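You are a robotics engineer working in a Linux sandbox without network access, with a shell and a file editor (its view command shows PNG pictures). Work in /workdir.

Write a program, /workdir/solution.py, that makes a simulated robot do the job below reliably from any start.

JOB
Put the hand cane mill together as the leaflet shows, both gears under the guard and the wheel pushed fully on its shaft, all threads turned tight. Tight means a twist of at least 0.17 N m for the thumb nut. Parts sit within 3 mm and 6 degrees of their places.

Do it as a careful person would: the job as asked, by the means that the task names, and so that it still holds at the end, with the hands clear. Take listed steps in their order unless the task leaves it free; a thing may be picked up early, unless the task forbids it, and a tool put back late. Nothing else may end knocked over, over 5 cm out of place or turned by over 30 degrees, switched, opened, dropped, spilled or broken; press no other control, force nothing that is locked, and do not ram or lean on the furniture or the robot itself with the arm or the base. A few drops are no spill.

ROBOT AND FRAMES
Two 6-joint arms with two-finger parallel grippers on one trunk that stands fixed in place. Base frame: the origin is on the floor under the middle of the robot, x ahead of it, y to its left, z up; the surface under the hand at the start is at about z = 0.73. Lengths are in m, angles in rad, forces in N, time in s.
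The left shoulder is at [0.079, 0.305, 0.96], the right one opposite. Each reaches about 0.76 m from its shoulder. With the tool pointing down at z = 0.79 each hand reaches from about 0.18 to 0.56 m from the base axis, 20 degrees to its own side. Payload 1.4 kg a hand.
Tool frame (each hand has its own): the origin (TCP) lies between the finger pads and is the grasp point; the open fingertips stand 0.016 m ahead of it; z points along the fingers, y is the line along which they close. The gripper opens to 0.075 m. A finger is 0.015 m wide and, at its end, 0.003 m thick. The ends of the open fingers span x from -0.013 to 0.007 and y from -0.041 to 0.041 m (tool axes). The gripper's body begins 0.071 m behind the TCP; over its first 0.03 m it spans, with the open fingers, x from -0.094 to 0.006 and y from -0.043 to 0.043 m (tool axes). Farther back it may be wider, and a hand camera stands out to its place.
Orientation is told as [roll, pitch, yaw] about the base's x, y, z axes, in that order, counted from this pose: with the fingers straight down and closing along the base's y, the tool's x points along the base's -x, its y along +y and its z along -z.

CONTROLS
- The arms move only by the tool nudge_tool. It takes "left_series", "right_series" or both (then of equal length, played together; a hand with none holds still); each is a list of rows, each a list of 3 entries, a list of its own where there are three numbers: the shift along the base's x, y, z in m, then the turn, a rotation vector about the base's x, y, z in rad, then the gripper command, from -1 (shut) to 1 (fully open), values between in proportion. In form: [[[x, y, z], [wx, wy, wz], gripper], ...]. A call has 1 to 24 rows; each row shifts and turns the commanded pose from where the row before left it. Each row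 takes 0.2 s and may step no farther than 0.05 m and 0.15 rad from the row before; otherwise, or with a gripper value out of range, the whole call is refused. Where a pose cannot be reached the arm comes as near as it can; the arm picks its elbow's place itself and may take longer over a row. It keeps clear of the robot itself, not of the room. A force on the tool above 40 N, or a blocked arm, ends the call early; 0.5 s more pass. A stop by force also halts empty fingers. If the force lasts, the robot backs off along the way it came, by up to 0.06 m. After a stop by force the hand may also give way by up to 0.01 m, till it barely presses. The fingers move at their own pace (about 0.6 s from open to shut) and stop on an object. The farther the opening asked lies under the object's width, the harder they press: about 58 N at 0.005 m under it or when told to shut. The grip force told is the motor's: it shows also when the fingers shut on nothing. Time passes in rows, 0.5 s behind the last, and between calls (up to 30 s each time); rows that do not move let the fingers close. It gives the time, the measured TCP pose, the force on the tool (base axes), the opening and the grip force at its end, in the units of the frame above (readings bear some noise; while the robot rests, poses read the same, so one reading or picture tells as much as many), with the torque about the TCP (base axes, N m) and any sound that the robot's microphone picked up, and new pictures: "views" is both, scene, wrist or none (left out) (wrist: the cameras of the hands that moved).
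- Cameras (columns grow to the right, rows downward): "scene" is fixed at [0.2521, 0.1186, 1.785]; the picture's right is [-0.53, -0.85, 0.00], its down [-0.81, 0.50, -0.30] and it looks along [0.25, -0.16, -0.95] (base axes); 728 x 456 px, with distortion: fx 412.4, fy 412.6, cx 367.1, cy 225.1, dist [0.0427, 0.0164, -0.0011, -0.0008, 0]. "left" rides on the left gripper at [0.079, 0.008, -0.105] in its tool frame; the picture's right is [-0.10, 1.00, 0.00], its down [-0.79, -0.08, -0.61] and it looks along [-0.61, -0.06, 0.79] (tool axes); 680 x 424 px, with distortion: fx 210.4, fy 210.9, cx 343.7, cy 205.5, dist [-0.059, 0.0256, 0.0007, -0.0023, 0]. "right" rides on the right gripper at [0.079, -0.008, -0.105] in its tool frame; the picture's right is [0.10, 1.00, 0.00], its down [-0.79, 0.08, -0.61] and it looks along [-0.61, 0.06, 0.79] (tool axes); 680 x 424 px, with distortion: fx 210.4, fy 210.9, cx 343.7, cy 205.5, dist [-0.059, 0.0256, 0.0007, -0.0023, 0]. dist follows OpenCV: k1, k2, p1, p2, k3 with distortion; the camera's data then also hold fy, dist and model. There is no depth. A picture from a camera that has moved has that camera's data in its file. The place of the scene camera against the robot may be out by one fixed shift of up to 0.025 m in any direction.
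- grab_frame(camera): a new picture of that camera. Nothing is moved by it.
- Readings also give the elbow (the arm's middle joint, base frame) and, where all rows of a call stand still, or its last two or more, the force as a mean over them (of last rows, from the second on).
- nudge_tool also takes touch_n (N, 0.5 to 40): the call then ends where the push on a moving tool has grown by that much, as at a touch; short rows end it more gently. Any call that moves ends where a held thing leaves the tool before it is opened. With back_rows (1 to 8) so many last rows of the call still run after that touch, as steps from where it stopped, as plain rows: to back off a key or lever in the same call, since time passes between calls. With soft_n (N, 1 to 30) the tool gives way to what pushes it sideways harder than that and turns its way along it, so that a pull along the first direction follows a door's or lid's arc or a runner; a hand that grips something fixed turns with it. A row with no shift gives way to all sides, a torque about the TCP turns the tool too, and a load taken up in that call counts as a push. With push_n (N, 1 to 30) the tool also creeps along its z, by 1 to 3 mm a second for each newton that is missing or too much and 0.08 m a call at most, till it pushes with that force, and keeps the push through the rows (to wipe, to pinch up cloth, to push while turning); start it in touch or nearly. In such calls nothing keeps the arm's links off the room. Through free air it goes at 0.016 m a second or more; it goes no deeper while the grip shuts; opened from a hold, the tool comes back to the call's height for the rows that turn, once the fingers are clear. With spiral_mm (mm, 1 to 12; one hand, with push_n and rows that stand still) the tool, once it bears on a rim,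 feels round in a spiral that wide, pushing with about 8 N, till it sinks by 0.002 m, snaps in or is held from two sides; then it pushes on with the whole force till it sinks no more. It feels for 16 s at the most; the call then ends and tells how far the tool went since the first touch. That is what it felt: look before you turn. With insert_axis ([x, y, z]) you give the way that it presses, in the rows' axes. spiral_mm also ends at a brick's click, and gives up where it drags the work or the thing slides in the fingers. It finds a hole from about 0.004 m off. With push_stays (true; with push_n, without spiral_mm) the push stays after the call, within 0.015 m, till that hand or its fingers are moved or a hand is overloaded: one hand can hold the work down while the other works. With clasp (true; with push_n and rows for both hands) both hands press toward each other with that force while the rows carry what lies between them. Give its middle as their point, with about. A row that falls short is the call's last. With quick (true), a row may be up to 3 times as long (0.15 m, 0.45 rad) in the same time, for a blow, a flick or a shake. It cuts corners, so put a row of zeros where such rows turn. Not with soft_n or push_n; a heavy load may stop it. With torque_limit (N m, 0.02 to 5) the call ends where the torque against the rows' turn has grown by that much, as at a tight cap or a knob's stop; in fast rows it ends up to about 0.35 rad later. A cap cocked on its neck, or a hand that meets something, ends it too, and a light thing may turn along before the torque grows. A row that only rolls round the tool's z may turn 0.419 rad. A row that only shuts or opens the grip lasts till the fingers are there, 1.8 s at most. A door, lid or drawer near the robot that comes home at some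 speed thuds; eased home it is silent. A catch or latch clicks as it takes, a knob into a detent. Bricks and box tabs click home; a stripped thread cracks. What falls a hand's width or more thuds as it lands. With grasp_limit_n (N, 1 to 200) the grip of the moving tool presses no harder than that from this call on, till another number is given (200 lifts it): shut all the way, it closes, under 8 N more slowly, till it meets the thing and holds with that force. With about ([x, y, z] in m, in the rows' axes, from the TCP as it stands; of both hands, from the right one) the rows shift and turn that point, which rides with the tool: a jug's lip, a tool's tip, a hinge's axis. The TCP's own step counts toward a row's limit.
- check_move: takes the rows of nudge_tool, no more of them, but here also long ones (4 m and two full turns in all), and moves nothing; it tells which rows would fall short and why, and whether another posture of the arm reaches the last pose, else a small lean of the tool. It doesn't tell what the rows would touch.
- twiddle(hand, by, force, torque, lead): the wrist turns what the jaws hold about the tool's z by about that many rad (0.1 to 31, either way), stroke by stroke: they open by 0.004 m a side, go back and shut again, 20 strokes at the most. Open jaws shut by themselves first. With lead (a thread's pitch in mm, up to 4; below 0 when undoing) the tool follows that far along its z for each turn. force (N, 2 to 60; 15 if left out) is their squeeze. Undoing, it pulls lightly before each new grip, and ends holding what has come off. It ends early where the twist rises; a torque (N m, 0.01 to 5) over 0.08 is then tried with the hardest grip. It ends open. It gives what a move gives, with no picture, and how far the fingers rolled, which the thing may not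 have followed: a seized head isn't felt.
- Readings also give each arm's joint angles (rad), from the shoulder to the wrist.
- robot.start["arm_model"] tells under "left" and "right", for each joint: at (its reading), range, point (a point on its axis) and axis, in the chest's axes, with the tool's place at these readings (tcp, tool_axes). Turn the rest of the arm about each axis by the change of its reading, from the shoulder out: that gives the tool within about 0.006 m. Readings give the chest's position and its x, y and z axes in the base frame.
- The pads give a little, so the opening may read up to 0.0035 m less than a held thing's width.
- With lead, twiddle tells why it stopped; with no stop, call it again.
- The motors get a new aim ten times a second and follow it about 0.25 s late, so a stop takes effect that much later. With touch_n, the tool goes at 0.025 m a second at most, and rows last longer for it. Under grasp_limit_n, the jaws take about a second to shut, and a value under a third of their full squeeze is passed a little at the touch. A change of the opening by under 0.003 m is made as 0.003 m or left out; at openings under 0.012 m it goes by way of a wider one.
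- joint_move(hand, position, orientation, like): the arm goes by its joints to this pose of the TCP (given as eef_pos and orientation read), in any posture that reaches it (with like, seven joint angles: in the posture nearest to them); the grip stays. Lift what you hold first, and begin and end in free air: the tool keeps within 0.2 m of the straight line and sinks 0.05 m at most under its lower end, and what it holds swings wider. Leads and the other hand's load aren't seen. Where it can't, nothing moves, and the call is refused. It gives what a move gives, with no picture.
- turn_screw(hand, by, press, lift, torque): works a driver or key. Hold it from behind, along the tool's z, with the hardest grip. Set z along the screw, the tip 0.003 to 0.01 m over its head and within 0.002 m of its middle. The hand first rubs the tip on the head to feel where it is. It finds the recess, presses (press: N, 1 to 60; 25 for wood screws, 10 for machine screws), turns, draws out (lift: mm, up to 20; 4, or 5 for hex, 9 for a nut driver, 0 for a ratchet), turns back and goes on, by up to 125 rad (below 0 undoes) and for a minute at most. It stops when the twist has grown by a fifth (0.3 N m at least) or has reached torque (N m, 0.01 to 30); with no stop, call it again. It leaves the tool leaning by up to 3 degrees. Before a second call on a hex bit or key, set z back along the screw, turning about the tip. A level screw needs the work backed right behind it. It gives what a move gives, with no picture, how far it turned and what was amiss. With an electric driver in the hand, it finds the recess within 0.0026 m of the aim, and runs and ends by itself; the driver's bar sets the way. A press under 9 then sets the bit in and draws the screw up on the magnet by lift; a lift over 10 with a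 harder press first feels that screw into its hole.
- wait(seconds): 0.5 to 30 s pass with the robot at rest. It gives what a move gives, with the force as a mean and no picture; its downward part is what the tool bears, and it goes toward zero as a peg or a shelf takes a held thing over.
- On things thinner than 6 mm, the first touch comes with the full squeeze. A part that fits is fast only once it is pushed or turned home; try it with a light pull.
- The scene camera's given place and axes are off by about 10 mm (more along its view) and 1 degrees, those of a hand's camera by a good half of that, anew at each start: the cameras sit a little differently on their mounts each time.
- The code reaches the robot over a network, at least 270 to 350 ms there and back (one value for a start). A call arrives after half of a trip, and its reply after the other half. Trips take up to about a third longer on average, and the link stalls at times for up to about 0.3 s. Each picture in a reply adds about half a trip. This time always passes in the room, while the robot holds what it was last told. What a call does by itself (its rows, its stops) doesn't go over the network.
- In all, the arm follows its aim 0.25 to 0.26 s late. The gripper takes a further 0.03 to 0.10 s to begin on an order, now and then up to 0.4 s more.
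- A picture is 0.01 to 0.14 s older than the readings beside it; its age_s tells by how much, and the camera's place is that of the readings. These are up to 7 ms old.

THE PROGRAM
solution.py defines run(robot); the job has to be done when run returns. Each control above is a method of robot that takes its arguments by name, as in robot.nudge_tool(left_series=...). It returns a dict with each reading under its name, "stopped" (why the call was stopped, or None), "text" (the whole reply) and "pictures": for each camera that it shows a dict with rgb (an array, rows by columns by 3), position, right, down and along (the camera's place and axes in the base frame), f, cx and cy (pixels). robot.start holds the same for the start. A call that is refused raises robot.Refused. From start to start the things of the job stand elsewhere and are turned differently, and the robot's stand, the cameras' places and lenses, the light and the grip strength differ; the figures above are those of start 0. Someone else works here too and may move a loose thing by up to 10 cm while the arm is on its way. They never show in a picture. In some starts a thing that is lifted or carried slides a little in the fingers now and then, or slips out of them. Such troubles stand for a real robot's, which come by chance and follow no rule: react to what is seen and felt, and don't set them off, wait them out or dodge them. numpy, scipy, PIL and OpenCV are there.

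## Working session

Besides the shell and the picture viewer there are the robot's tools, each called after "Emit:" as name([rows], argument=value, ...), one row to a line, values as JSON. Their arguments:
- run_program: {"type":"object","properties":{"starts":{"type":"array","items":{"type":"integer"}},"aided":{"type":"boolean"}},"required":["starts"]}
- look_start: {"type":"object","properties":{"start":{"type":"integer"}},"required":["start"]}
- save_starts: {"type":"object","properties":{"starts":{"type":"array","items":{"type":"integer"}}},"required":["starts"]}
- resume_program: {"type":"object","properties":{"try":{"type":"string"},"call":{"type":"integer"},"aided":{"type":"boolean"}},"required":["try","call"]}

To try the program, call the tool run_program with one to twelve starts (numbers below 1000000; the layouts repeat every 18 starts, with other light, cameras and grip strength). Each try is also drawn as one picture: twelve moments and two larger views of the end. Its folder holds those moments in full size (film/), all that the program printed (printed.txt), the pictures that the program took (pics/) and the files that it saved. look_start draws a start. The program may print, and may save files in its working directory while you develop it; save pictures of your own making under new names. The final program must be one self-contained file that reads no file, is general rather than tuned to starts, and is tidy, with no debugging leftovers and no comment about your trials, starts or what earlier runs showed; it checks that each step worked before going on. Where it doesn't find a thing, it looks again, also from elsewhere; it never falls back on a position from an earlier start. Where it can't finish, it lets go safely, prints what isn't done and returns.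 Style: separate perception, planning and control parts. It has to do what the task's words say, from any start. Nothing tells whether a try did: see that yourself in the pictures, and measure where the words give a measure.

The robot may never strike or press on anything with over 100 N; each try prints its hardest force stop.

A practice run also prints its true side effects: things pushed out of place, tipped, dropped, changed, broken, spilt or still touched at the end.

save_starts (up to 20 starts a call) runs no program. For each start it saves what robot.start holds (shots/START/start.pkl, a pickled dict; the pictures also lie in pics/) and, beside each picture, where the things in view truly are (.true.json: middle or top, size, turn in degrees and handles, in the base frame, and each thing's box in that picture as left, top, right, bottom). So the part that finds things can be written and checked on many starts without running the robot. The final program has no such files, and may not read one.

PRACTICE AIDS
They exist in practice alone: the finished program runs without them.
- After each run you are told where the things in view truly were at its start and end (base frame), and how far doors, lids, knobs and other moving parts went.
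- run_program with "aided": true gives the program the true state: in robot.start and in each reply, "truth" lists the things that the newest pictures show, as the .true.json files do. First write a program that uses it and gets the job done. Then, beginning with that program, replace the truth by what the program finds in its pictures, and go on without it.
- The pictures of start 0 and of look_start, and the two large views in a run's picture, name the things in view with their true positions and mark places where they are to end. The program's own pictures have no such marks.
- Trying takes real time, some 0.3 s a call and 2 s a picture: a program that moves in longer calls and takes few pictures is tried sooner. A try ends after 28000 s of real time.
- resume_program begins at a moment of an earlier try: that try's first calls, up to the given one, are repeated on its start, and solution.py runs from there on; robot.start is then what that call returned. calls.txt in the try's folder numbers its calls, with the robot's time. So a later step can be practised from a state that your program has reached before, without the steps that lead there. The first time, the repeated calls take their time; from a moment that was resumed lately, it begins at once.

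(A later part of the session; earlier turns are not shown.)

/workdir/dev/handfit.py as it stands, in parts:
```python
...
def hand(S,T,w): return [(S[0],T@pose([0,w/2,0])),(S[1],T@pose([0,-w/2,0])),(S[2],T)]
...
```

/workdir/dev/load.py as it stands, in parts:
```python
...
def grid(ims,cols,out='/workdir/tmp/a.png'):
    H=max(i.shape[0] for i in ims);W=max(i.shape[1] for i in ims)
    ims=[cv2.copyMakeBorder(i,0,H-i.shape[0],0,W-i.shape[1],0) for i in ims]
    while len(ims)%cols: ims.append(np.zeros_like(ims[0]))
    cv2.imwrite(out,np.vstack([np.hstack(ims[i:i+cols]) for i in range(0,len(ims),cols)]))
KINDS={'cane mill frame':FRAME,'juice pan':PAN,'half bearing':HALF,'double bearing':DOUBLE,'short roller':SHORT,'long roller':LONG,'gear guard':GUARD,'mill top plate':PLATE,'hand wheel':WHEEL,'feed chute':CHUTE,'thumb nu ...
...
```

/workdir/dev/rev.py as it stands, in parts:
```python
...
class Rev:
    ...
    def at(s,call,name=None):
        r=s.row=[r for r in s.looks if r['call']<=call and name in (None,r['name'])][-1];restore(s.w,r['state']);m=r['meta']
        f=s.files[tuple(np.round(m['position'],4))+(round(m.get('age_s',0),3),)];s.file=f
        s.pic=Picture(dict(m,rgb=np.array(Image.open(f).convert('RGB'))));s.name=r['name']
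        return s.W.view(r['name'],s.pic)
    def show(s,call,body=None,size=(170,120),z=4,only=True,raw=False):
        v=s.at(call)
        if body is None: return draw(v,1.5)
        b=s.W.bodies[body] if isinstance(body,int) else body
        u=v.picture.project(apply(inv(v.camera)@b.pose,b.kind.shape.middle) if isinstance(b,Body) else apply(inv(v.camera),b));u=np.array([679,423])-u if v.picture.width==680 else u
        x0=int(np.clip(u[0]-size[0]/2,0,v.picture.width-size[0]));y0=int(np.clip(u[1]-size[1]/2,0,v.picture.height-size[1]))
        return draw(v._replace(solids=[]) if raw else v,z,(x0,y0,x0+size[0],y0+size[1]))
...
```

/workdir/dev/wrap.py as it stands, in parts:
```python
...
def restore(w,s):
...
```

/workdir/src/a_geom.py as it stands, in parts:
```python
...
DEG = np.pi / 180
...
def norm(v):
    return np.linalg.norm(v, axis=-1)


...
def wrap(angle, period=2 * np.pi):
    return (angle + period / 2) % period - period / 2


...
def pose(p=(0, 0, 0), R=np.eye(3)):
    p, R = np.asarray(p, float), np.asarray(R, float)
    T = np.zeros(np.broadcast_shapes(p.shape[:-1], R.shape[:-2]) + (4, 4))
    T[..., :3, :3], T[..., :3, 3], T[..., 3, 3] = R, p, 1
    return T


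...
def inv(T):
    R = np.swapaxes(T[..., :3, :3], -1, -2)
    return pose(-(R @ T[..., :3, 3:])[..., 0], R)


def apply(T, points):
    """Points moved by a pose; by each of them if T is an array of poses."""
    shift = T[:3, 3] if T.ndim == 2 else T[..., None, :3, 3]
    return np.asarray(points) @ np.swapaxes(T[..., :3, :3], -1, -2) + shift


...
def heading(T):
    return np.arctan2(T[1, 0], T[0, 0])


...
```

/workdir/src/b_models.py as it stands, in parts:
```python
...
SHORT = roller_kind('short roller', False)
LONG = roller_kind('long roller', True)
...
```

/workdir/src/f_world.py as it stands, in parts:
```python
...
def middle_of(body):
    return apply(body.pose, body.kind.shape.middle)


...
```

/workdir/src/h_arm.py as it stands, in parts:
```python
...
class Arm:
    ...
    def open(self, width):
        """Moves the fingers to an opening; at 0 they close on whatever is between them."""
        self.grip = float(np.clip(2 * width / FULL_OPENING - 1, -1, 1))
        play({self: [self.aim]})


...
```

```bash
cd /workdir && cat > tmp/t.py <<'E'
exec(open('/workdir/dev/rev.py').read())
np.set_printoptions(precision=1,suppress=True,linewidth=200)
ims=[]
for run,c in (('017_start4',164),('017_start5',380),('017_start7',170),('017_start7',434),('017_start8',150),('017_start12',257)):
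    R=Rev(run);R.at(c);b=next(b for b in R.W.parts if b.held)
    ims+=[R.show(c,b,(90,80),4.2),R.show(c,b,(90,80),4.2,raw=True)]
    print(run,c,b.kind.name,inv(b.local)[:3,3]*1e3,inv(b.local)[:3,2])
grid(ims,4)
E
python tmp/t.py; cat src/c_vision.py
```

```text
017_start4 164 half bearing [  0.3 -12.   11.2] [ 0.   0.7 -0.7]
017_start5 380 double bearing [-0.8 -5.  24.3] [ 0.   0.4 -0.9]
017_start7 170 half bearing [ -0.4 -14.9  11.8] [-0.   0.8 -0.6]
017_start7 434 double bearing [-0.7 -0.7 23.4] [ 0.   0.3 -1. ]
017_start8 150 half bearing [ -0.1 -15.5  10.2] [ 0.   0.8 -0.6]
017_start12 257 half bearing [  0.2 -14.4  11.9] [-0.   0.8 -0.6]


# ======================================================================================
# Perception: pictures, and the fitting of models to their edges
# ======================================================================================
RANDOM = np.random.default_rng(0)


class Picture:
    """A picture with its lens, its colour gradients and each paint's likelihood for every pixel."""

    def __init__(self, data, balance=(1, 1, 1)):
        self.focal = np.array([data['f'], data['fy']], np.float32)
        self.centre = np.array([data['cx'], data['cy']], np.float32)
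        self.dist = [float(k) for k in data['dist']]
        self.rgb = np.asarray(data['rgb'])
        self.height, self.width = self.rgb.shape[:2]
        self.field = 1.02 * np.hypot(self.width, self.height) / 2 / self.focal[0]
        image = cv2.GaussianBlur(self.rgb.astype(np.float32) / 255, (0, 0), 0.6)
        self.slope_x = cv2.Scharr(image, -1, 1, 0, scale=1 / 32)
        self.slope_y = cv2.Scharr(image, -1, 0, 1, scale=1 / 32)
        self.level = cv2.blur(image.max(2), (5, 5)) + 0.15
        self.paints = self._paint_likelihoods(image * np.float32(balance))

    @staticmethod
    def _paint_likelihoods(image):
        hue, saturation, value = cv2.split(cv2.cvtColor(image, cv2.COLOR_RGB2HSV))

        def tone(middle, full, none, grey, strong):
            return ramp(abs((hue - middle + 180) % 360 - 180), none, full) * ramp(saturation, grey, strong)

        lit = ramp(value, 0.04, 0.10)
        return {BLUE: tone(212, 15, 30, 0.12, 0.28) * lit,
                BRASS: tone(32, 9, 15, 0.48, 0.62) * lit,
                RED: tone(356, 12, 22, 0.35, 0.5) * lit,
                YELLOW: tone(52, 7, 13, 0.4, 0.58) * lit,
                BLACK: ramp(value, 0.42, 0.25) * ramp(saturation * value, 0.12, 0.06)}

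    @cached_property
    def grain(self):
        """Each pixel's edge as a vector at twice its normal's angle, of length 1 for a clear edge."""
        gx, gy = self.slope_x, self.slope_y
        field = np.dstack([(gx * gx - gy * gy).sum(2), 2 * (gx * gy).sum(2)]) / self.level[..., None] ** 2
        return cv2.GaussianBlur(field / (norm(field)[..., None] + 0.045 ** 2), (0, 0), 0.8)

    def project(self, points):
        """Pixels of points in the camera's frame."""
        depth = np.maximum(points[..., 2], 1e-3)
        x, y = points[..., 0] / depth, points[..., 1] / depth
        k1, k2, p1, p2, k3 = self.dist
        r2 = np.minimum(x * x + y * y, 9)
        gain = 1 + r2 * (k1 + r2 * (k2 + r2 * k3)) + 2 * (p1 * y + p2 * x)
        return np.stack([x * gain + p2 * r2, y * gain + p1 * r2], axis=-1) * self.focal + self.centre

    def rays(self, pixels):
        """Unit rays in the camera's frame."""
        K = np.array([[self.focal[0], 0, self.centre[0]], [0, self.focal[1], self.centre[1]], [0, 0, 1]])
        xy = cv2.undistortPoints(np.asarray(pixels, float).reshape(-1, 1, 2), K, np.array(self.dist))[:, 0]
        return unit(np.c_[xy, np.ones(len(xy))])

    def shows(self, points, border=3):
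        pixels = self.project(points)
        return ((points[..., 2] > 0.02) & (np.hypot(points[..., 0], points[..., 1]) < self.field * points[..., 2])
                & (pixels > border).all(-1) & (pixels < [self.width - 1 - border, self.height - 1 - border]).all(-1))

    @staticmethod
    def sample(image, pixels):
        """The image at pixels of the shape (rows, columns, 2)."""
        return cv2.remap(image, np.ascontiguousarray(pixels, np.float32), None, cv2.INTER_LINEAR)


def first_hits(solids, rays, shrink=0.0):
    """Distance and paint of what each camera ray meets; solids lists (shape, pose in the camera's frame)."""
    reach, paint = np.full(len(rays), np.inf), np.zeros(len(rays), int)
    for shape, T in solids:
        r, p = shape.cast(-T[:3, :3].T @ T[:3, 3], rays @ T[:3, :3], shrink)
        paint, reach = np.where(r < reach, p, paint), np.minimum(r, reach)
    return reach, paint


class Outline:
    """The visible edge points of a model that sits at local in a root, with the picture's edges near each."""

    def __init__(self, picture, shape, root, local, solids, spacing=3.0, most=400):
        self.picture, edges, T = picture, shape.edges, root @ local
        middle = apply(T, shape.middle)
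        self.solids = [(s, P) for s, P in solids if self._overlap(middle, shape.radius, apply(P, s.middle), s.radius)]
        points = apply(T, edges.points)
        facing = np.einsum('nkd,nd->nk', edges.normals, points @ T[:3, :3])
        index = np.flatnonzero(picture.shows(points) & (~edges.smooth | (facing[:, 0] * facing[:, 1] < 0)))
        points = points[index]
        tangent = picture.project(points + edges.along[index] @ T[:3, :3].T * 1e-4) - picture.project(points)
        length = norm(tangent) * shape.step / 1e-4
        spacing = max(spacing, length.sum() / (2 * most))
        keep = np.diff(np.floor(np.cumsum(np.minimum(length, spacing)) / spacing + 1e-6), prepend=0) > 0
        keep[keep] = first_hits(self.solids, unit(points[keep]), 0.25 * MM)[0] > norm(points[keep]) - 0.3 * MM
        points, index = points[keep], index[keep]
        self.count, self.own = len(index), edges.paints[index]
        self.normal = unit(tangent[keep]) @ np.array([[0, 1.0], [-1.0, 0]])
        moved = picture.project(points[:, None] + np.vstack([np.zeros(3), root[:3, :3].T * 1e-5]))
        self.pixels = moved[:, 0]
        slope = ((moved[:, 1:] - moved[:, :1]) * self.normal[:, None]).sum(2) / 1e-5
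        self.gradient = np.c_[slope, np.cross(apply(local, edges.points[index]), slope)]
        self.noise = np.hypot(0.45, 0.15 * MM * norm(slope))

    @staticmethod
    def _overlap(a, ra, b, rb):
        cones = np.arcsin(np.minimum([ra / norm(a), rb / norm(b)], 1))
        return cones.max() > 1.5 or np.arccos(np.clip(unit(a) @ unit(b), -1, 1)) < cones.sum() + 0.02

    def search(self, window, rim_only=False):
        """Looks along each point's normal for edges that have the right paints on their two sides."""
        picture, normal, self.window = self.picture, self.normal, window
        offsets = np.arange(-window - 3, window + 4, dtype=float)
        line = self.pixels[:, None] + offsets[:, None] * normal[:, None]
        gx, gy = picture.sample(picture.slope_x, line), picture.sample(picture.slope_y, line)
        nx, ny = normal[:, None, :1], normal[:, None, 1:]
        across, lengthwise = norm(gx * nx + gy * ny), norm(gx * ny - gy * nx)
        strength = np.maximum(across - 1.2 * lengthwise, 0) / (picture.sample(picture.level, line) + 1e-6)
        before, here, after = across[:, 2:-4], across[:, 3:-3], across[:, 4:-2]
        strength = strength[:, 3:-3] ** 2
        weight = strength / (strength + 0.035 ** 2) * ((here > before) & (here >= after))
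        beside = picture.rays(np.vstack([self.pixels - 1.5 * normal, self.pixels + 1.5 * normal]))
        sides = first_hits(self.solids, beside)[1].reshape(2, -1) == self.own
        self.rim = sides[0] != sides[1]
        for paint in set(self.own) & set(picture.paints):
            rows = self.own == paint
            likely = picture.sample(picture.paints[paint], line[rows])
            for side, seen in zip(sides, (likely[:, 1:-5], likely[:, 5:-1])):
                weight[rows] *= np.where(side[rows, None], 0.15 + 0.85 * seen, 1 - 0.8 * seen)
        if rim_only:
            weight *= self.rim[:, None]
        place = offsets[3:-3] + np.clip(0.5 * (after - before) / (2 * here - before - after + 1e-9), -0.5, 0.5)
        best = np.argsort(-weight, axis=1)[:, :min(8, 2 + window // 2)]
        self.found, self.weight = np.take_along_axis(place, best, 1), np.take_along_axis(weight, best, 1)


class Matches:
    """The outlines of one rigid group in some pictures, taken together."""

    def __init__(self, outlines, spread, rim_only):
        self.outlines = outlines
        self.gradient, self.noise = self._all('gradient'), self._all('noise')
        self.blur = np.sqrt((self.gradient @ spread * self.gradient).sum(1).mean())
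        self.window = int(np.clip(3 * self.blur + 2, 4, 48))
        for outline in outlines:
            outline.search(self.window, rim_only)
        self.found, self.weight, self.rim = self._all('found'), self._all('weight'), self._all('rim')

    def _all(self, name):
        return np.concatenate([getattr(outline, name) for outline in self.outlines])

    def match(self, step, sigma):
        """For each point, how far the picture's edge lies beyond it after the step, and the confidence in that."""
        gap = self.found - (self.gradient @ step)[:, None]
        share = self.weight * np.exp(-0.5 * (gap / sigma) ** 2)
        total = share.sum(1)
        return (share * gap).sum(1) / (total + 1e-9), total / (total + 0.15)

    def best_step(self, covariance, tries=480):
        """The step, drawn from a Gaussian, that lays the outlines best on the pictures' edges."""
        root = square_root(covariance)
        some = slice(None, None, len(self.found) // 350 + 1)
        gradient, span = (self.gradient[some] @ root).astype(np.float32), 4 * self.window
        grid = np.arange(span + 1, dtype=np.float32) / 2 - self.window
        gaps = (self.found[some, :, None].astype(np.float32) - grid) ** 2
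        rows = np.arange(len(gradient)) * (span + 1)
        mean, spread = np.zeros(6), np.eye(6) * 1.3
        for _ in range(9):
            sigma = np.float32(max(0.9, 0.35 * np.sqrt(((gradient @ spread) ** 2).sum(1).mean())))
            table = np.log1p((self.weight[some, :, None] * np.exp(gaps / (-2 * sigma ** 2))).max(1) / 0.2)
            table[:, [0, -1]] = 0
            steps = mean + RANDOM.standard_normal((tries, 6)) @ spread.T
            steps[0] = mean
            at = np.clip(2 * steps.astype(np.float32) @ gradient.T + span / 2 + 0.5, 0, span).astype(int)
            score = table.ravel()[at + rows].sum(1) - 1.0 * (steps ** 2).sum(1)
            elite = steps[np.argsort(-score)[:tries // 20]]
            mean = elite.mean(0)
            spread = np.linalg.cholesky(0.85 * np.cov(elite.T) + 0.1 * spread @ spread.T)
            if sigma <= 0.91:
                break
        return root @ mean


View = namedtuple('View', 'picture camera solids')
Fit = namedtuple('Fit', 'pose information pull score count')
NO_FIT = Fit(None, None, None, 0.0, 0)


def in_camera(view, skip=()):
    """The view's solids in its camera's frame, without those that belong to the owners in skip."""
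    return [(shape, inv(view.camera) @ T) for owner, shape, T in view.solids if owner not in skip]


def fit(views, members, T, covariance, skip=(), rim_only=False):
    """Fits a rigid group of (shape, local pose), thought to be at T give or take the covariance, to the views.

    The result holds the best pose, the normal equations of the pictures' evidence on a step from there, and the share
    of the group's edge points that the pictures bear out.
    """
    others, now, spread = [in_camera(view, skip) for view in views], T, covariance
    for rounds_left in (3, 2, 1, 0):
        outlines = []
        for view, solids in zip(views, others):
            root = inv(view.camera) @ now
            solids = solids + [(shape, root @ local) for shape, local in members]
            outlines += [Outline(view.picture, shape, root, local, solids) for shape, local in members]
        outlines = [outline for outline in outlines if outline.count > 3]
        if sum(outline.count for outline in outlines) < 12:
            return NO_FIT
        matches = Matches(outlines, spread, rim_only)
        if matches.blur < 1.0 or not rounds_left:
            break
        now = stepped(now, matches.best_step(spread))
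        spread = spread * max(0.2, 0.7 / matches.blur) ** 2
    start, step, G = step_between(T, now), np.zeros(6), matches.gradient
    for sigma in (1.6, 1.3, 1.1, 1.0, 0.9, 0.8, 0.8):
        gap, confidence = matches.match(step, sigma)
        weight = confidence / matches.noise ** 2 * min(1.0, 40 * len(views) / (confidence.sum() + 1e-9))
        information = G.T @ (G * weight[:, None])
        pull = G.T @ (weight * gap) + information @ (start + step)
        step = covariance @ np.linalg.solve(np.eye(6) + information @ covariance, pull) - start
    counts = np.where(matches.rim, 1.0, 0.0 if rim_only else 0.6)
    score = counts @ matches.match(step, 0.8)[1] / (counts.sum() + 1e-9)
    return Fit(stepped(now, step), information, pull - information @ (start + step), score, len(counts))
```

View /workdir/tmp/a.png

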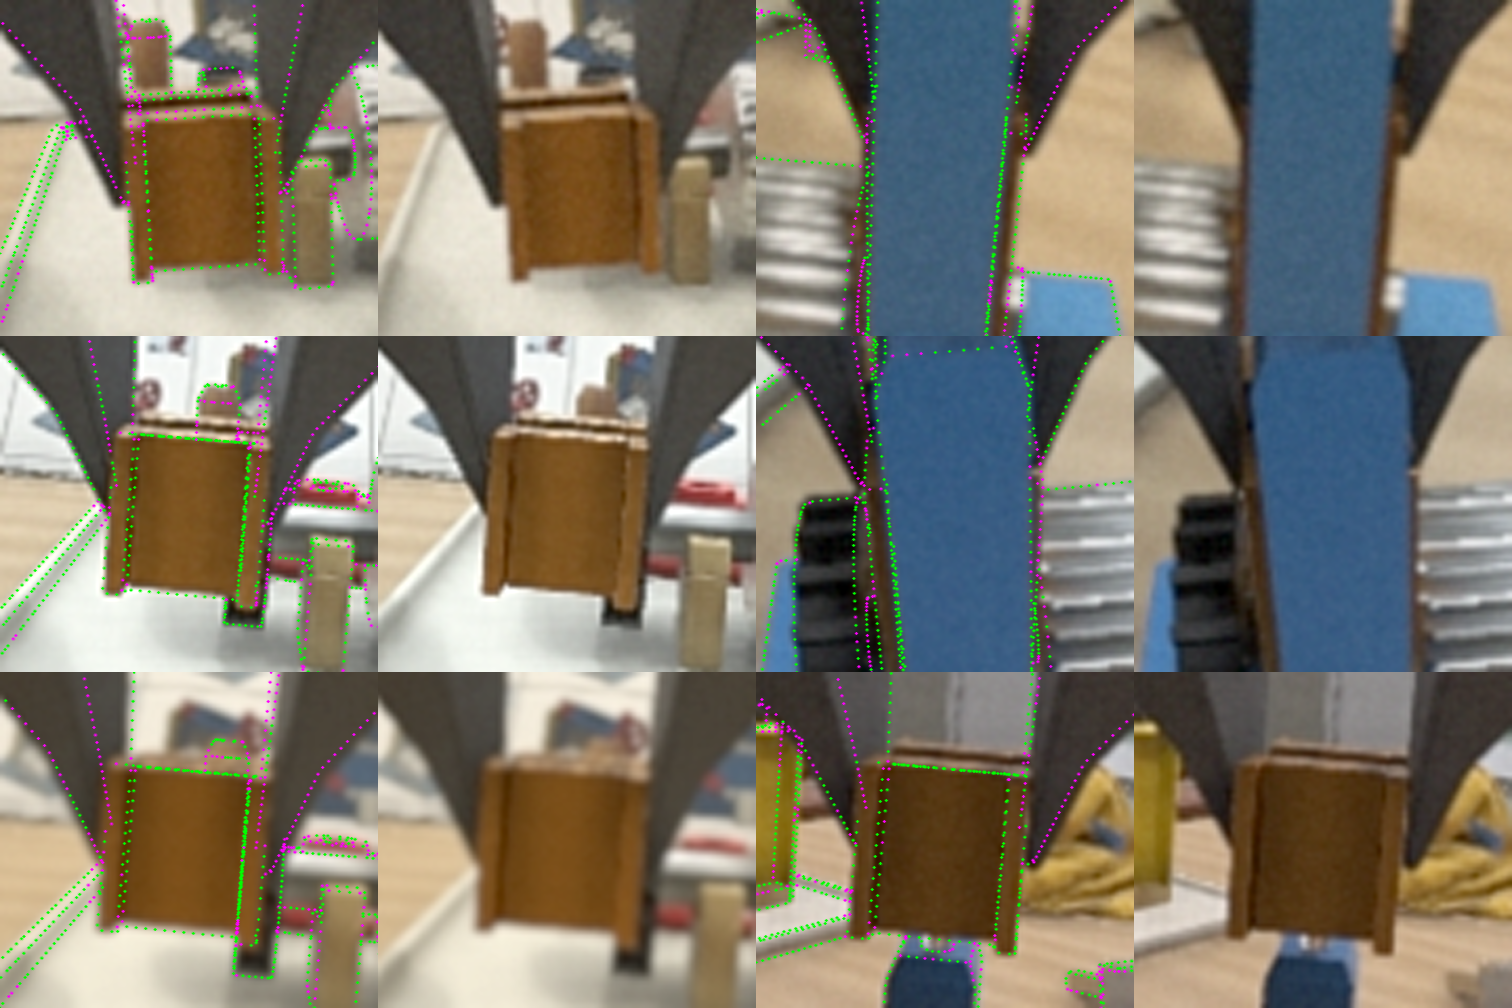

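```bash
cd /workdir && cat > dev/slips.py <<'E'
"""True motion of held things in the hand."""
exec(open('/workdir/dev/rev.py').read())
np.set_printoptions(precision=0,suppress=True,linewidth=200)
for run in sys.argv[1:]:
    try: R=Rev(run)
    except Exception as e: print(run,e);continue
    ep=None;n=0
    for r in R.looks:
        restore(R.w,r['state']);W=R.W
        b=next((b for b in W.parts if b.held),None)
        if b is None: ep=None;continue
        c=[t for t in r['truth'] or [] if KINDS.get(t['name']) is b.kind]
        if not c: continue
        m=middle_of(b);t=min(c,key=lambda t:norm(t['centre']-m))
        if norm(t['centre']-m)>.06: continue
        p=apply(inv(b.parent.pose),t['centre'])
        if ep is None or ep['b'] is not b: ep=dict(b=b,local=b.local.copy(),p=p,d=None,c=r['call']);n+=1
        T=b.parent.pose@ep['local'];tilt=np.arccos(np.clip(T[2,0 if b.kind in(SHORT,LONG) else 2],-1,1))/DEG
        d=t['tilt']-tilt
        if ep['d'] is None: ep['d']=d
        if norm(p-ep['p'])>.0045 or abs(d-ep['d'])>3.5 and abs(ep['d'])<3: print(run[-7:],ep['c'],r['call'],b.kind.name,'moved',(p-ep['p'])*1e3,'tilt change %.0f'%(d-ep['d']),'true tilt',t['tilt'],'z %.0f'%(t['centre'][2]*1e3));ep['p']=p;ep['d']=d
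    print(run,'episodes',n)
E
python dev/slips.py 017_start{0,4,5,6,7,8,9,10,12,15} 2>&1 | head -90; grep -h -B6 -A4 'left the tool' runs/017_start{9,12}/log.txt | grep -v TROUBLE | sed -E 's/ +/ /g' | cut -c1-140
```

```text
_start0 72 74 juice pan moved [-4. -3.  3.] tilt change 0 true tilt 1 z 774
_start0 149 151 half bearing moved [-0. -2.  0.] tilt change 5 true tilt 3 z 896
_start0 191 199 half bearing moved [-4. -2.  1.] tilt change -1 true tilt 0 z 880
_start0 234 237 short roller moved [-1.  4.  2.] tilt change 0 true tilt 90 z 898
_start0 328 331 double bearing moved [-2. -9.  1.] tilt change 2 true tilt 2 z 903
_start0 451 453 half bearing moved [-5. -2.  3.] tilt change -2 true tilt 179 z 891
_start0 484 487 top plate moved [  1. -14.  -3.] tilt change 0 true tilt 2 z 915
_start0 530 533 thumb nut moved [ -0. -14.  -0.] tilt change 2 true tilt 1 z 919
_start0 638 641 thumb nut moved [  0. -11.   1.] tilt change 1 true tilt 0 z 913
_start0 766 768 feed chute moved [-7.  7.  3.] tilt change -0 true tilt 61 z 780
_start0 792 795 feed chute moved [ 1. -1.  5.] tilt change 1 true tilt 1 z 816
_start0 856 859 gear guard moved [  6. -14.  -1.] tilt change -4 true tilt 86 z 791
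_start0 904 907 gear guard moved [-3. -7. -8.] tilt change 1 true tilt 2 z 836
_start0 1063 1065 hand wheel moved [ 0. -4. 12.] tilt change -2 true tilt 88 z 840
017_start0 episodes 19
_start4 87 90 juice pan moved [-9. -5.  6.] tilt change 1 true tilt 1 z 773
_start4 308 311 half bearing moved [ 0. -7.  1.] tilt change -8 true tilt 176 z 787
_start4 479 482 half bearing moved [ 4. -3.  1.] tilt change -1 true tilt 90 z 784
_start4 576 578 half bearing moved [-2. -9.  3.] tilt change -0 true tilt 4 z 895
_start4 750 753 half bearing moved [-1.  8. -4.] tilt change 0 true tilt 90 z 785
_start4 959 961 half bearing moved [-3. -4.  2.] tilt change -0 true tilt 1 z 892
_start4 1179 1181 half bearing moved [-0. -0. -1.] tilt change 4 true tilt 2 z 891
017_start4 episodes 9
_start5 133 136 juice pan moved [-4. 10.  2.] tilt change -0 true tilt 1 z 781
_start5 291 294 short roller moved [ 1. -4.  2.] tilt change -0 true tilt 90 z 899
_start5 403 568 double bearing moved [-5.  1. -5.] tilt change 15 true tilt 9 z 787
_start5 592 595 double bearing moved [-2.  6. -1.] tilt change 1 true tilt 1 z 901
_start5 1111 1114 feed chute moved [ 5.  6. -5.] tilt change 0 true tilt 60 z 782
_start5 1165 1168 feed chute moved [ 6.  2. -1.] tilt change 1 true tilt 2 z 815
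_start5 1213 1215 gear guard moved [ 4. -3. -4.] tilt change -0 true tilt 89 z 798
_start5 1242 1245 gear guard moved [ 4. -2.  2.] tilt change 0 true tilt 1 z 837
_start5 1303 1322 hand wheel moved [-1.  4.  1.] tilt change 0 true tilt 89 z 842
017_start5 episodes 20
_start6 205 207 juice pan moved [-15. -44.  10.] tilt change 0 true tilt 1 z 776
_start6 232 234 juice pan moved [  1. -19.  -0.] tilt change 1 true tilt 1 z 780
_start6 286 304 half bearing moved [ 3. -0. -3.] tilt change 5 true tilt 2 z 796
_start6 345 347 half bearing moved [ -0. -46.   1.] tilt change 2 true tilt 1 z 777
_start6 374 376 half bearing moved [16. -3. 12.] tilt change 1 true tilt 1 z 895
_start6 421 423 short roller moved [ 1. 25.  5.] tilt change -1 true tilt 85 z 901
_start6 470 472 double bearing moved [ 7. -1.  0.] tilt change 0 true tilt 1 z 902
_start6 516 518 double bearing moved [-17.   3.  11.] tilt change 2 true tilt 8 z 905
_start6 516 527 double bearing moved [ 3. -1.  2.] tilt change -4 true tilt 0 z 892
_start6 564 567 long roller moved [ 4. 11. -4.] tilt change -0 true tilt 89 z 901
_start6 616 618 half bearing moved [ 9. -0. -3.] tilt change 0 true tilt 180 z 895
_start6 658 660 half bearing moved [-22.   4.   7.] tilt change -1 true tilt 173 z 898
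_start6 707 710 top plate moved [ -6. -23.   6.] tilt change 1 true tilt 3 z 909
_start6 942 944 thumb nut moved [ 16. -13.  -1.] tilt change 1 true tilt 6 z 921
017_start6 episodes 14
_start7 89 92 juice pan moved [ 1.  8. -1.] tilt change 1 true tilt 1 z 774
_start7 117 126 juice pan moved [-1.  4. -1.] tilt change -0 true tilt 1 z 767
_start7 170 199 half bearing moved [-4.  7. -6.] tilt change -12 true tilt 71 z 781
_start7 223 226 half bearing moved [ 4. -7.  3.] tilt change 1 true tilt 2 z 886
_start7 331 334 short roller moved [ 1. -7.  2.] tilt change -0 true tilt 90 z 897
_start7 414 416 double bearing moved [ 5. -1. -1.] tilt change -0 true tilt 0 z 905
_start7 548 550 half bearing moved [ 6. -0. -1.] tilt change -1 true tilt 179 z 894
_start7 583 585 top plate moved [ 5.  4. -4.] tilt change 0 true tilt 2 z 909
_start7 747 750 thumb nut moved [ 9. 11.  1.] tilt change 1 true tilt 0 z 916
_start7 867 870 feed chute moved [ 8. 10.  5.] tilt change -2 true tilt 77 z 768
_start7 894 897 feed chute moved [ 1. -7. -3.] tilt change -1 true tilt 60 z 781
_start7 920 923 feed chute moved [ 6.  6. -2.] tilt change -0 true tilt 1 z 815
_start7 920 956 feed chute moved [-3. -0. -2.] tilt change -7 true tilt 8 z 804
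_start7 920 991 feed chute moved [-3.  1. -5.] tilt change 5 true tilt 8 z 802
_start7 920 1013 feed chute moved [-3. -1. -7.] tilt change -4 true tilt 13 z 801
_start7 920 1048 feed chute moved [ 3.  3. -3.] tilt change -4 true tilt 38 z 800
_start7 920 1075 feed chute moved [-1. -4. -1.] tilt change 5 true tilt 61 z 926
_start7 920 1097 feed chute moved [-5.  6. -1.] tilt change 23 true tilt 51 z 863
017_start7 episodes 17
_start8 77 79 juice pan moved [ 8. 35. -4.] tilt change 0 true tilt 0 z 774
_start8 100 102 juice pan moved [ 2. 14. -1.] tilt change 0 true tilt 0 z 779
_start8 150 164 half bearing moved [ 3. -4.  0.] tilt change 6 true tilt 1 z 882
_start8 209 211 half bearing moved [ 5. -1.  1.] tilt change 0 true tilt 1 z 893
_start8 269 272 short roller moved [  5. -11.   3.] tilt change 0 true tilt 90 z 898
_start8 372 374 double bearing moved [ 7.  3. -1.] tilt change -1 true tilt 0 z 907
_start8 515 517 half bearing moved [ 9.  2. -1.] tilt change -3 true tilt 177 z 894
_start8 565 568 top plate moved [ 14.   8. -12.] tilt change 1 true tilt 2 z 913
_start8 610 612 thumb nut moved [-6. 13.  0.] tilt change 1 true tilt 1 z 918
_start8 726 728 thumb nut moved [-15.   7.   1.] tilt change -0 true tilt 1 z 921
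_start8 837 840 feed chute moved [17. 18. -4.] tilt change -1 true tilt 78 z 771
_start8 866 869 feed chute moved [  3. -24.  -6.] tilt change -0 true tilt 61 z 775
_start8 895 898 feed chute moved [22. 14. -8.] tilt change 0 true tilt 1 z 817
_start8 949 952 gear guard moved [  8.  38. -21.] tilt change 0 true tilt 89 z 793
_start8 1037 1040 gear guard moved [ 10. -24.   9.] tilt change 1 true tilt 91 z 771
_start8 1065 1069 gear guard moved [ 12. -29.  -5.] tilt change -0 true tilt 1 z 831
_start8 1093 1095 gear guard moved [ -2. -12.   0.] tilt change 1 true tilt 1 z 838
_start8 1152 1155 hand wheel moved [ -4.  19. -14.] tilt change 0 true tilt 89 z 840
017_start8 episodes 23
_start9 74 77 juice pan moved [-11.  11.   6.] tilt change 2 true tilt 1 z 782
_start9 127 140 half bearing moved [ 2. -1. -1.] tilt change 4 true tilt 2 z 881
_start9 179 181 half bearing moved [  5. -11.   1.] tilt change 0 true tilt 0 z 896
_start9 230 233 short roller moved [ 1. -7.  2.] tilt change 0 true tilt 90 z 900
263 look right rig2:73/510 lon15:64/177 top16:69/69 han17:61/75 hal13:71/148 lef1:74/249 thu14:78/95 gea9:60/173 *dou12:72/204
264 > r 3 p [ 431.1 -228.3 784.7] lag [ 0.3 0.6 -0.7] [0.1 0.2 0.1] F [-0.6 0. 1.4] w 44.0
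265 look right rig2:73/479 lon15:62/154 top16:60/48 han17:60/30 hal13:69/150 lef1:71/242 thu14:78/101 gea9:55/155 *dou12:72/216
266 > r 5 p [ 431.2 -227.8 781.4] lag [ 0.2 -0. 0.6] [-0.1 0.1 0. ] F [-0.6 0.5 0.7] w 44.0
267 > r 1 p [ 431.6 -228.2 781.6] lag [-0.3 0.4 0. ] [-0.1 0. 0.1] F [-3.1 0.8 0.7] w 22.6
268 > r 7 p [ 431.7 -227.9 792.7] lag [-0.2 -0.2 2.2] [ 0.2 -0.3 -0.1] F [ 0.9 0.1 -3.8] w 22.6
269 !! nudge_tool stopped in row 4 (right hand): the held thing left the tool; the commanded pose is now the measured one [] 
269 > r 6 p [ 435.8 -226.9 818.6] lag [0. 0. 0.] [0. 0. 0.] F [-0.3 0.3 -1.2] w 0.0
269 recover 
270 look right rig2:73/530 lon15:64/227 top16:63/71 han17:57/94 hal13:72/147 lef1:75/252 thu14:79/95 gea9:58/187
270 locate double_bearing12
270 search double_bearing12 [ 439.1 -227. 750. ] 0.33
--
619 look right rig2:74/402 han17:71/514 *top16:81/310
620 > r 5 p [ 673.2 -344.3 764.8] lag [ 0.4 0.2 -1.8] [-0.1 0. -0.1] F [-2. 0. -0.3] w 31.5
621 look right rig2:76/339 han17:67/472 *top16:78/231
622 > r 5 p [ 674. -343.8 761.7] lag [-0.4 -0.5 -0.7] [-0. 0.1 -0.1] F [-3.9 -0.4 0.3] w 31.5
623 > r 1 p [ 674.2 -343.2 761.3] lag [-0.4 -0.8 0.1] [0. 0.3 0. ] F [ 3. -0.7 1.7] w 11.8
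624 > r 7 p [ 669.1 -342.3 765.2] lag [ 4.8 -0.9 9.7] [-0.1 -1.4 -0. ] F [ 4.8 -1. -6.3] w 11.8
625 !! nudge_tool stopped in row 5 (right hand): the held thing left the tool; the commanded pose is now the measured one [] 
625 > r 6 p [ 681.8 -343.9 805.7] lag [0. 0. 0.] [0. 0. 0.] F [ 3.2 -0.9 0. ] w 0.0
625 recover 
626 look right rig2:78/446 han17:71/505
626 locate top_plate16
626 search top_plate16 [ 685.8 -345. 750. ] 0.33
--
1382 > l 7 p [339.3 232.3 759.4] lag [0.1 0.5 0.9] [-0.1 0.1 0.1] F [ 0.5 0.8 -1.7] w 61.6
1383 > l 6 p [340.8 232.6 785.8] lag [-1.4 0.2 1.2] [-0.1 0. -0.1] F [ 0.8 0.9 -2.9] w 61.6
1384 look left lef1:57/401 fra0:71/221 *gea9:67/356
1384 deliver left gear guard 
1384 set_down left 
1385 MOVED gear guard [342. 240. 780.] [315. 257. 741.] tilt 90
1385 !! nudge_tool stopped in row 6 (left hand): the held thing left the tool; the commanded pose is now the measured one [] 
1385 > l 23 p [296.7 251.8 835.4] lag [0. 0. 0.] [0. 0. 0.] F [ 1.9 0.7 -1.3] w 51.6
1385 recover 
1385 deliver left gear guard 
1385 set_down left 
1387 > l 35 p [558.5 178.1 782.2] lag [ 0.8 0.2 -1.6] [-0. 0.4 -0.5] F [-2.5 2.4 1.4] w 0.0
```

```bash
cd /workdir && cat > dev/gauge.py <<'E'
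exec(open('/workdir/dev/rev.py').read())
np.set_printoptions(precision=1,suppress=True,linewidth=200)
step=int(sys.argv[1])
for run in sys.argv[2:]:
    R=Rev(run);print('==',run);nxt=0
    for r in R.looks:
        f=[t for t in r['truth'] or [] if t['name']=='cane mill frame']
        if r['call']<nxt or not f: continue
        nxt=r['call']+step;restore(R.w,r['state']);W=R.W
        print(r['call'],r['name'][0],'frame err',(middle_of(W.frame)-f[0]['centre'])*1e3,'%.1f'%(wrap(heading(W.frame.pose)-f[0]['yaw']*DEG)/DEG),'off',*[t.errors[0]/DEG for t in W.tools.values()])
E
python dev/gauge.py 150 017_start{6,8,0,9,10}; sed -n '1,/^class Tool/p' src/e_estimate.py;sed -n '/^class Body/,$p' src/e_estimate.py
```

```text
== 017_start6
0 s frame err [ -9.6 -12.3   2.8] -0.2 off [0. 0. 0. 0. 0. 0.] [0. 0. 0. 0. 0. 0.]
150 l frame err [ 11.6 -13.8   2.7] -2.8 off [ 3.3 -1.   0.2 -6.3  3.8  4.9] [ 2.3 -0.5 -0.1 -0.3 -0.4  0.8]
304 r frame err [ 13.9 -13.5   2.8] -2.1 off [ 3.5 -0.6 -0.2 -6.2  3.8  4.9] [ 2.6 -0.6  0.2 -0.6 -0.4  0.8]
455 l frame err [ 13.7 -13.5   2.6] -2.1 off [ 3.5 -0.8 -0.1 -6.2  3.8  4.9] [ 2.6 -0.6  0.2 -0.6 -0.4  0.8]
608 r frame err [ 12.8 -13.3   2.6] -2.1 off [ 3.5 -0.8 -0.1 -6.2  3.8  4.9] [ 2.6 -0.6  0.1 -0.6 -0.4  0.7]
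762 r frame err [ 12.9 -13.5   2.6] -2.3 off [ 3.5 -0.8 -0.1 -6.2  3.8  4.9] [ 2.5 -0.6  0.1 -0.6 -0.4  0.6]
916 r frame err [ 12.9 -12.8   2.6] -2.1 off [ 3.5 -0.8 -0.1 -6.2  3.8  4.9] [ 2.5 -0.6  0.1 -0.6 -0.5  0.5]
1070 l frame err [ 12.5 -13.1   2.6] -2.3 off [ 3.5 -0.8 -0.1 -6.2  3.8  5. ] [ 2.5 -0.6  0.1 -0.6 -0.6  0.5]
== 017_start8
0 s frame err [0.4 7.9 2.8] -0.6 off [0. 0. 0. 0. 0. 0.] [0. 0. 0. 0. 0. 0.]
150 r frame err [-12.5   7.6   3.1] 0.8 off [-0.6  0.5 -0.5  4.4  2.2  0.7] [-0.9 -0.3  0.1  1.6  0.  -3.7]
300 l frame err [-12.6   8.2   3.5] 0.8 off [-0.8  0.3 -0.6  4.5  2.2  0.7] [-1.  -0.2 -0.1  1.5 -0.  -3.8]
452 r frame err [-13.    9.    3.6] 0.9 off [-0.8  0.3 -0.5  4.5  2.2  0.7] [-1.1 -0.3 -0.2  1.4 -0.  -3.8]
603 r frame err [-13.2   9.6   3.6] 0.9 off [-0.8  0.2 -0.5  4.5  2.2  0.7] [-1.2 -0.5 -0.1  1.4 -0.  -3.8]
754 l frame err [-12.7   8.9   3.5] 1.0 off [-0.8  0.3 -0.6  4.5  2.2  0.7] [-1.1 -0.4 -0.1  1.4 -0.  -3.8]
909 l frame err [-14.6   7.9   3.4] 0.9 off [-0.8  0.3 -0.5  4.5  2.2  0.7] [-1.1 -0.4 -0.1  1.6  0.  -3.8]
1065 r frame err [-14.4   9.2   2.9] 0.7 off [-0.8  0.3 -0.4  4.7  2.2  0.8] [-1.1 -0.4 -0.2  1.6  0.  -3.8]
1215 r frame err [-13.8   8.5   3.5] 1.0 off [-0.8  0.3 -0.4  4.7  2.2  0.7] [-1.1 -0.4 -0.2  1.5  0.1 -3.8]
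== 017_start0
0 s frame err [-14.4   2.6   2.8] -1.0 off [0. 0. 0. 0. 0. 0.] [0. 0. 0. 0. 0. 0.]
151 r frame err [-0.  -4.7  2.8] -0.5 off [ 0.2 -0.6  0.1 -1.  -1.5 -2.2] [ 0.2  0.  -0.1  0.7 -1.5  2.9]
311 r frame err [-0.3 -5.2  2.6] -0.7 off [ 0.3 -0.5  0.  -1.  -1.5 -2.2] [ 0.2  0.  -0.2  0.7 -1.5  3. ]
461 l frame err [-0.6 -5.   2.7] -0.6 off [ 0.3 -0.3 -0.1 -1.  -1.4 -2.2] [ 0.1  0.1 -0.3  0.8 -1.6  2.9]
615 r frame err [-0.6 -5.9  2.7] -0.4 off [ 0.4 -0.2 -0.1 -1.  -1.5 -2.2] [ 0.2  0.1 -0.2  0.6 -1.6  2.9]
766 l frame err [-1.  -6.2  2.6] -0.8 off [ 0.4 -0.1 -0.2 -1.  -1.4 -2.2] [ 0.2  0.1 -0.3  0.6 -1.6  2.9]
917 r frame err [-0.3 -5.9  2.4] -0.7 off [ 0.4 -0.2 -0.1 -0.9 -1.5 -2.3] [ 0.2  0.2 -0.3  0.6 -1.7  3. ]
1072 r frame err [ 0.1 -5.9  2.1] -0.4 off [ 0.3 -0.4  0.1 -1.  -1.4 -2.3] [ 0.2  0.3 -0.5  0.6 -1.7  2.9]
== 017_start9
0 s frame err [ 4.9 -7.1  2.8] -0.5 off [0. 0. 0. 0. 0. 0.] [0. 0. 0. 0. 0. 0.]
150 r frame err [-5.6  3.2  3.5] 1.0 off [ 0.  -0.1 -0.2  1.6  1.8 -0.9] [-0.4 -0.1 -0.4  0.8  0.5  1.3]
310 r frame err [-4.8  4.   3.2] 1.0 off [-0.1 -0.3 -0.2  1.7  1.8 -1. ] [-0.5  0.1 -0.5  0.8  0.5  1.3]
462 l frame err [-4.9  3.9  3.2] 1.1 off [-0.  -0.2 -0.3  1.8  1.8 -1. ] [-0.4  0.2 -0.6  0.7  0.5  1.2]
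612 r frame err [-5.1  4.1  3.2] 1.1 off [-0.  -0.2 -0.3  1.8  1.8 -1. ] [-0.5  0.2 -0.7  0.7  0.5  1.2]
768 l frame err [-5.1  3.9  3.1] 1.1 off [ 0.  -0.1 -0.3  1.8  1.8 -1. ] [-0.4  0.2 -0.7  0.7  0.5  1.1]
928 l frame err [-5.4  4.4  3.4] 1.0 off [ 0.1 -0.2 -0.3  1.8  1.8 -1. ] [-0.4  0.1 -0.6  0.6  0.5  1.2]
== 017_start10
0 s frame err [-13.9  -7.8   2.9] -178.8 off [0. 0. 0. 0. 0. 0.] [0. 0. 0. 0. 0. 0.]
150 l frame err [-7. -2.  3.] -0.5 off [-0.5 -0.3  0.1  0.9 -2.8 -3.7] [ 1.4 -0.   0.1  2.1  1.7 -2.8]
303 l frame err [-7.2 -1.8  3.3] -0.5 off [-0.5 -0.3  0.   1.  -2.8 -3.8] [ 1.3 -0.   0.1  2.1  1.7 -2.8]
455 r frame err [-8.3 -1.9  3.4] -0.7 off [-0.4 -0.5  0.2  1.  -2.8 -3.9] [ 1.4 -0.  -0.   2.6  1.8 -2.9]
605 r frame err [-8.5 -1.   3.4] -0.7 off [-0.4 -0.5  0.2  1.  -2.8 -3.9] [ 1.4 -0.1 -0.2  2.7  1.8 -3. ]
761 l frame err [-9.2 -1.2  3.7] -0.7 off [-0.4 -0.5  0.1  1.1 -2.7 -4. ] [ 1.4 -0.1 -0.1  2.7  1.8 -3. ]
918 l frame err [-9.2 -2.2  3.7] -0.7 off [-0.3 -0.5  0.1  1.1 -2.7 -3.9] [ 1.5 -0.2 -0.1  2.7  1.8 -3. ]


# ======================================================================================
# Perception: one joint estimate of the arms' errors, the cameras' places and the things' poses
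# ======================================================================================
class Estimate:
    """An extended Kalman filter whose state is the errors of a tree of nodes."""

    def __init__(self):
        self.nodes, self.covariance = [], np.zeros((0, 0))

    def add(self, node, covariance):
        size = len(self.covariance)
        self.covariance = np.pad(self.covariance, (0, len(covariance)))
        self.covariance[size:, size:] = covariance
        self.nodes.append(node)
        return slice(size, size + len(covariance))

    def relation(self, a, b):
        """The pose of node b in node a (None is the base), and the gradient of its step by the state."""
        if a is None:
            return b.pose, b.gradient()
        T = inv(a.pose) @ b.pose
        return T, b.gradient() - carried(T) @ a.gradient()

    def doubt(self, a, b):
        H = self.relation(a, b)[1]
        return H @ self.covariance @ H.T

    def correct(self, a, b, information, pull, floor):
        """Takes in normal equations on the step of b in a, trusting them no further than the covariance floor."""
        H = self.relation(a, b)[1]
        cross = self.covariance @ H.T
        gain = cross @ np.linalg.inv(np.eye(6) + information @ (H @ cross + floor))
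        change = gain @ pull
        self.covariance -= gain @ information @ cross.T
        self.covariance = (self.covariance + self.covariance.T) / 2
        for node in self.nodes:
            node.absorb(change[node.rows])

    def fade(self, rows, keep, covariance):
        """Keeps a share of what is known of some rows, and adds fresh doubt."""
        self.covariance[rows] *= np.reshape(keep, (-1, 1))
        self.covariance[:, rows] *= keep
        self.covariance[rows, rows] += covariance


class Node:
    """Something that is fixed at an uncertain pose in its parent."""

    def __init__(self, estimate, parent, local, covariance):
        self.estimate, self.parent, self.local = estimate, parent, local
        self.rows = estimate.add(self, covariance)

    @property
    def pose(self):
        return self.local if self.parent is None else self.parent.pose @ self.local

    def gradient(self):
        size = len(self.estimate.covariance)
        J = np.zeros((6, size)) if self.parent is None else carried(self.local) @ self.parent.gradient()
        J[:, self.rows] += np.eye(6)
        return J

    def absorb(self, step):
        self.local = stepped(self.local, step)

    def loosen(self, covariance):
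        self.estimate.fade(self.rows, 1.0, covariance)

    def reset(self, parent, local, covariance):
        self.parent, self.local = parent, local
        self.estimate.fade(self.rows, 0.0, covariance)

    def move_to(self, parent):
        """Hands the node to another parent without moving it."""
        self.local, H = self.estimate.relation(parent, self)
        self.parent, P = parent, self.estimate.covariance
        P[self.rows] = H @ P
        P[:, self.rows] = P @ H.T


class Tool:
class Body(Node):
    """A thing of the job. It is lost while its pose is unknown."""

    def __init__(self, estimate, kind):
        super().__init__(estimate, None, SAME, np.zeros((6, 6)))
        self.kind, self.lost, self.seat = kind, True, None

    @property
    def held(self):
        return isinstance(self.parent, Tool)
```

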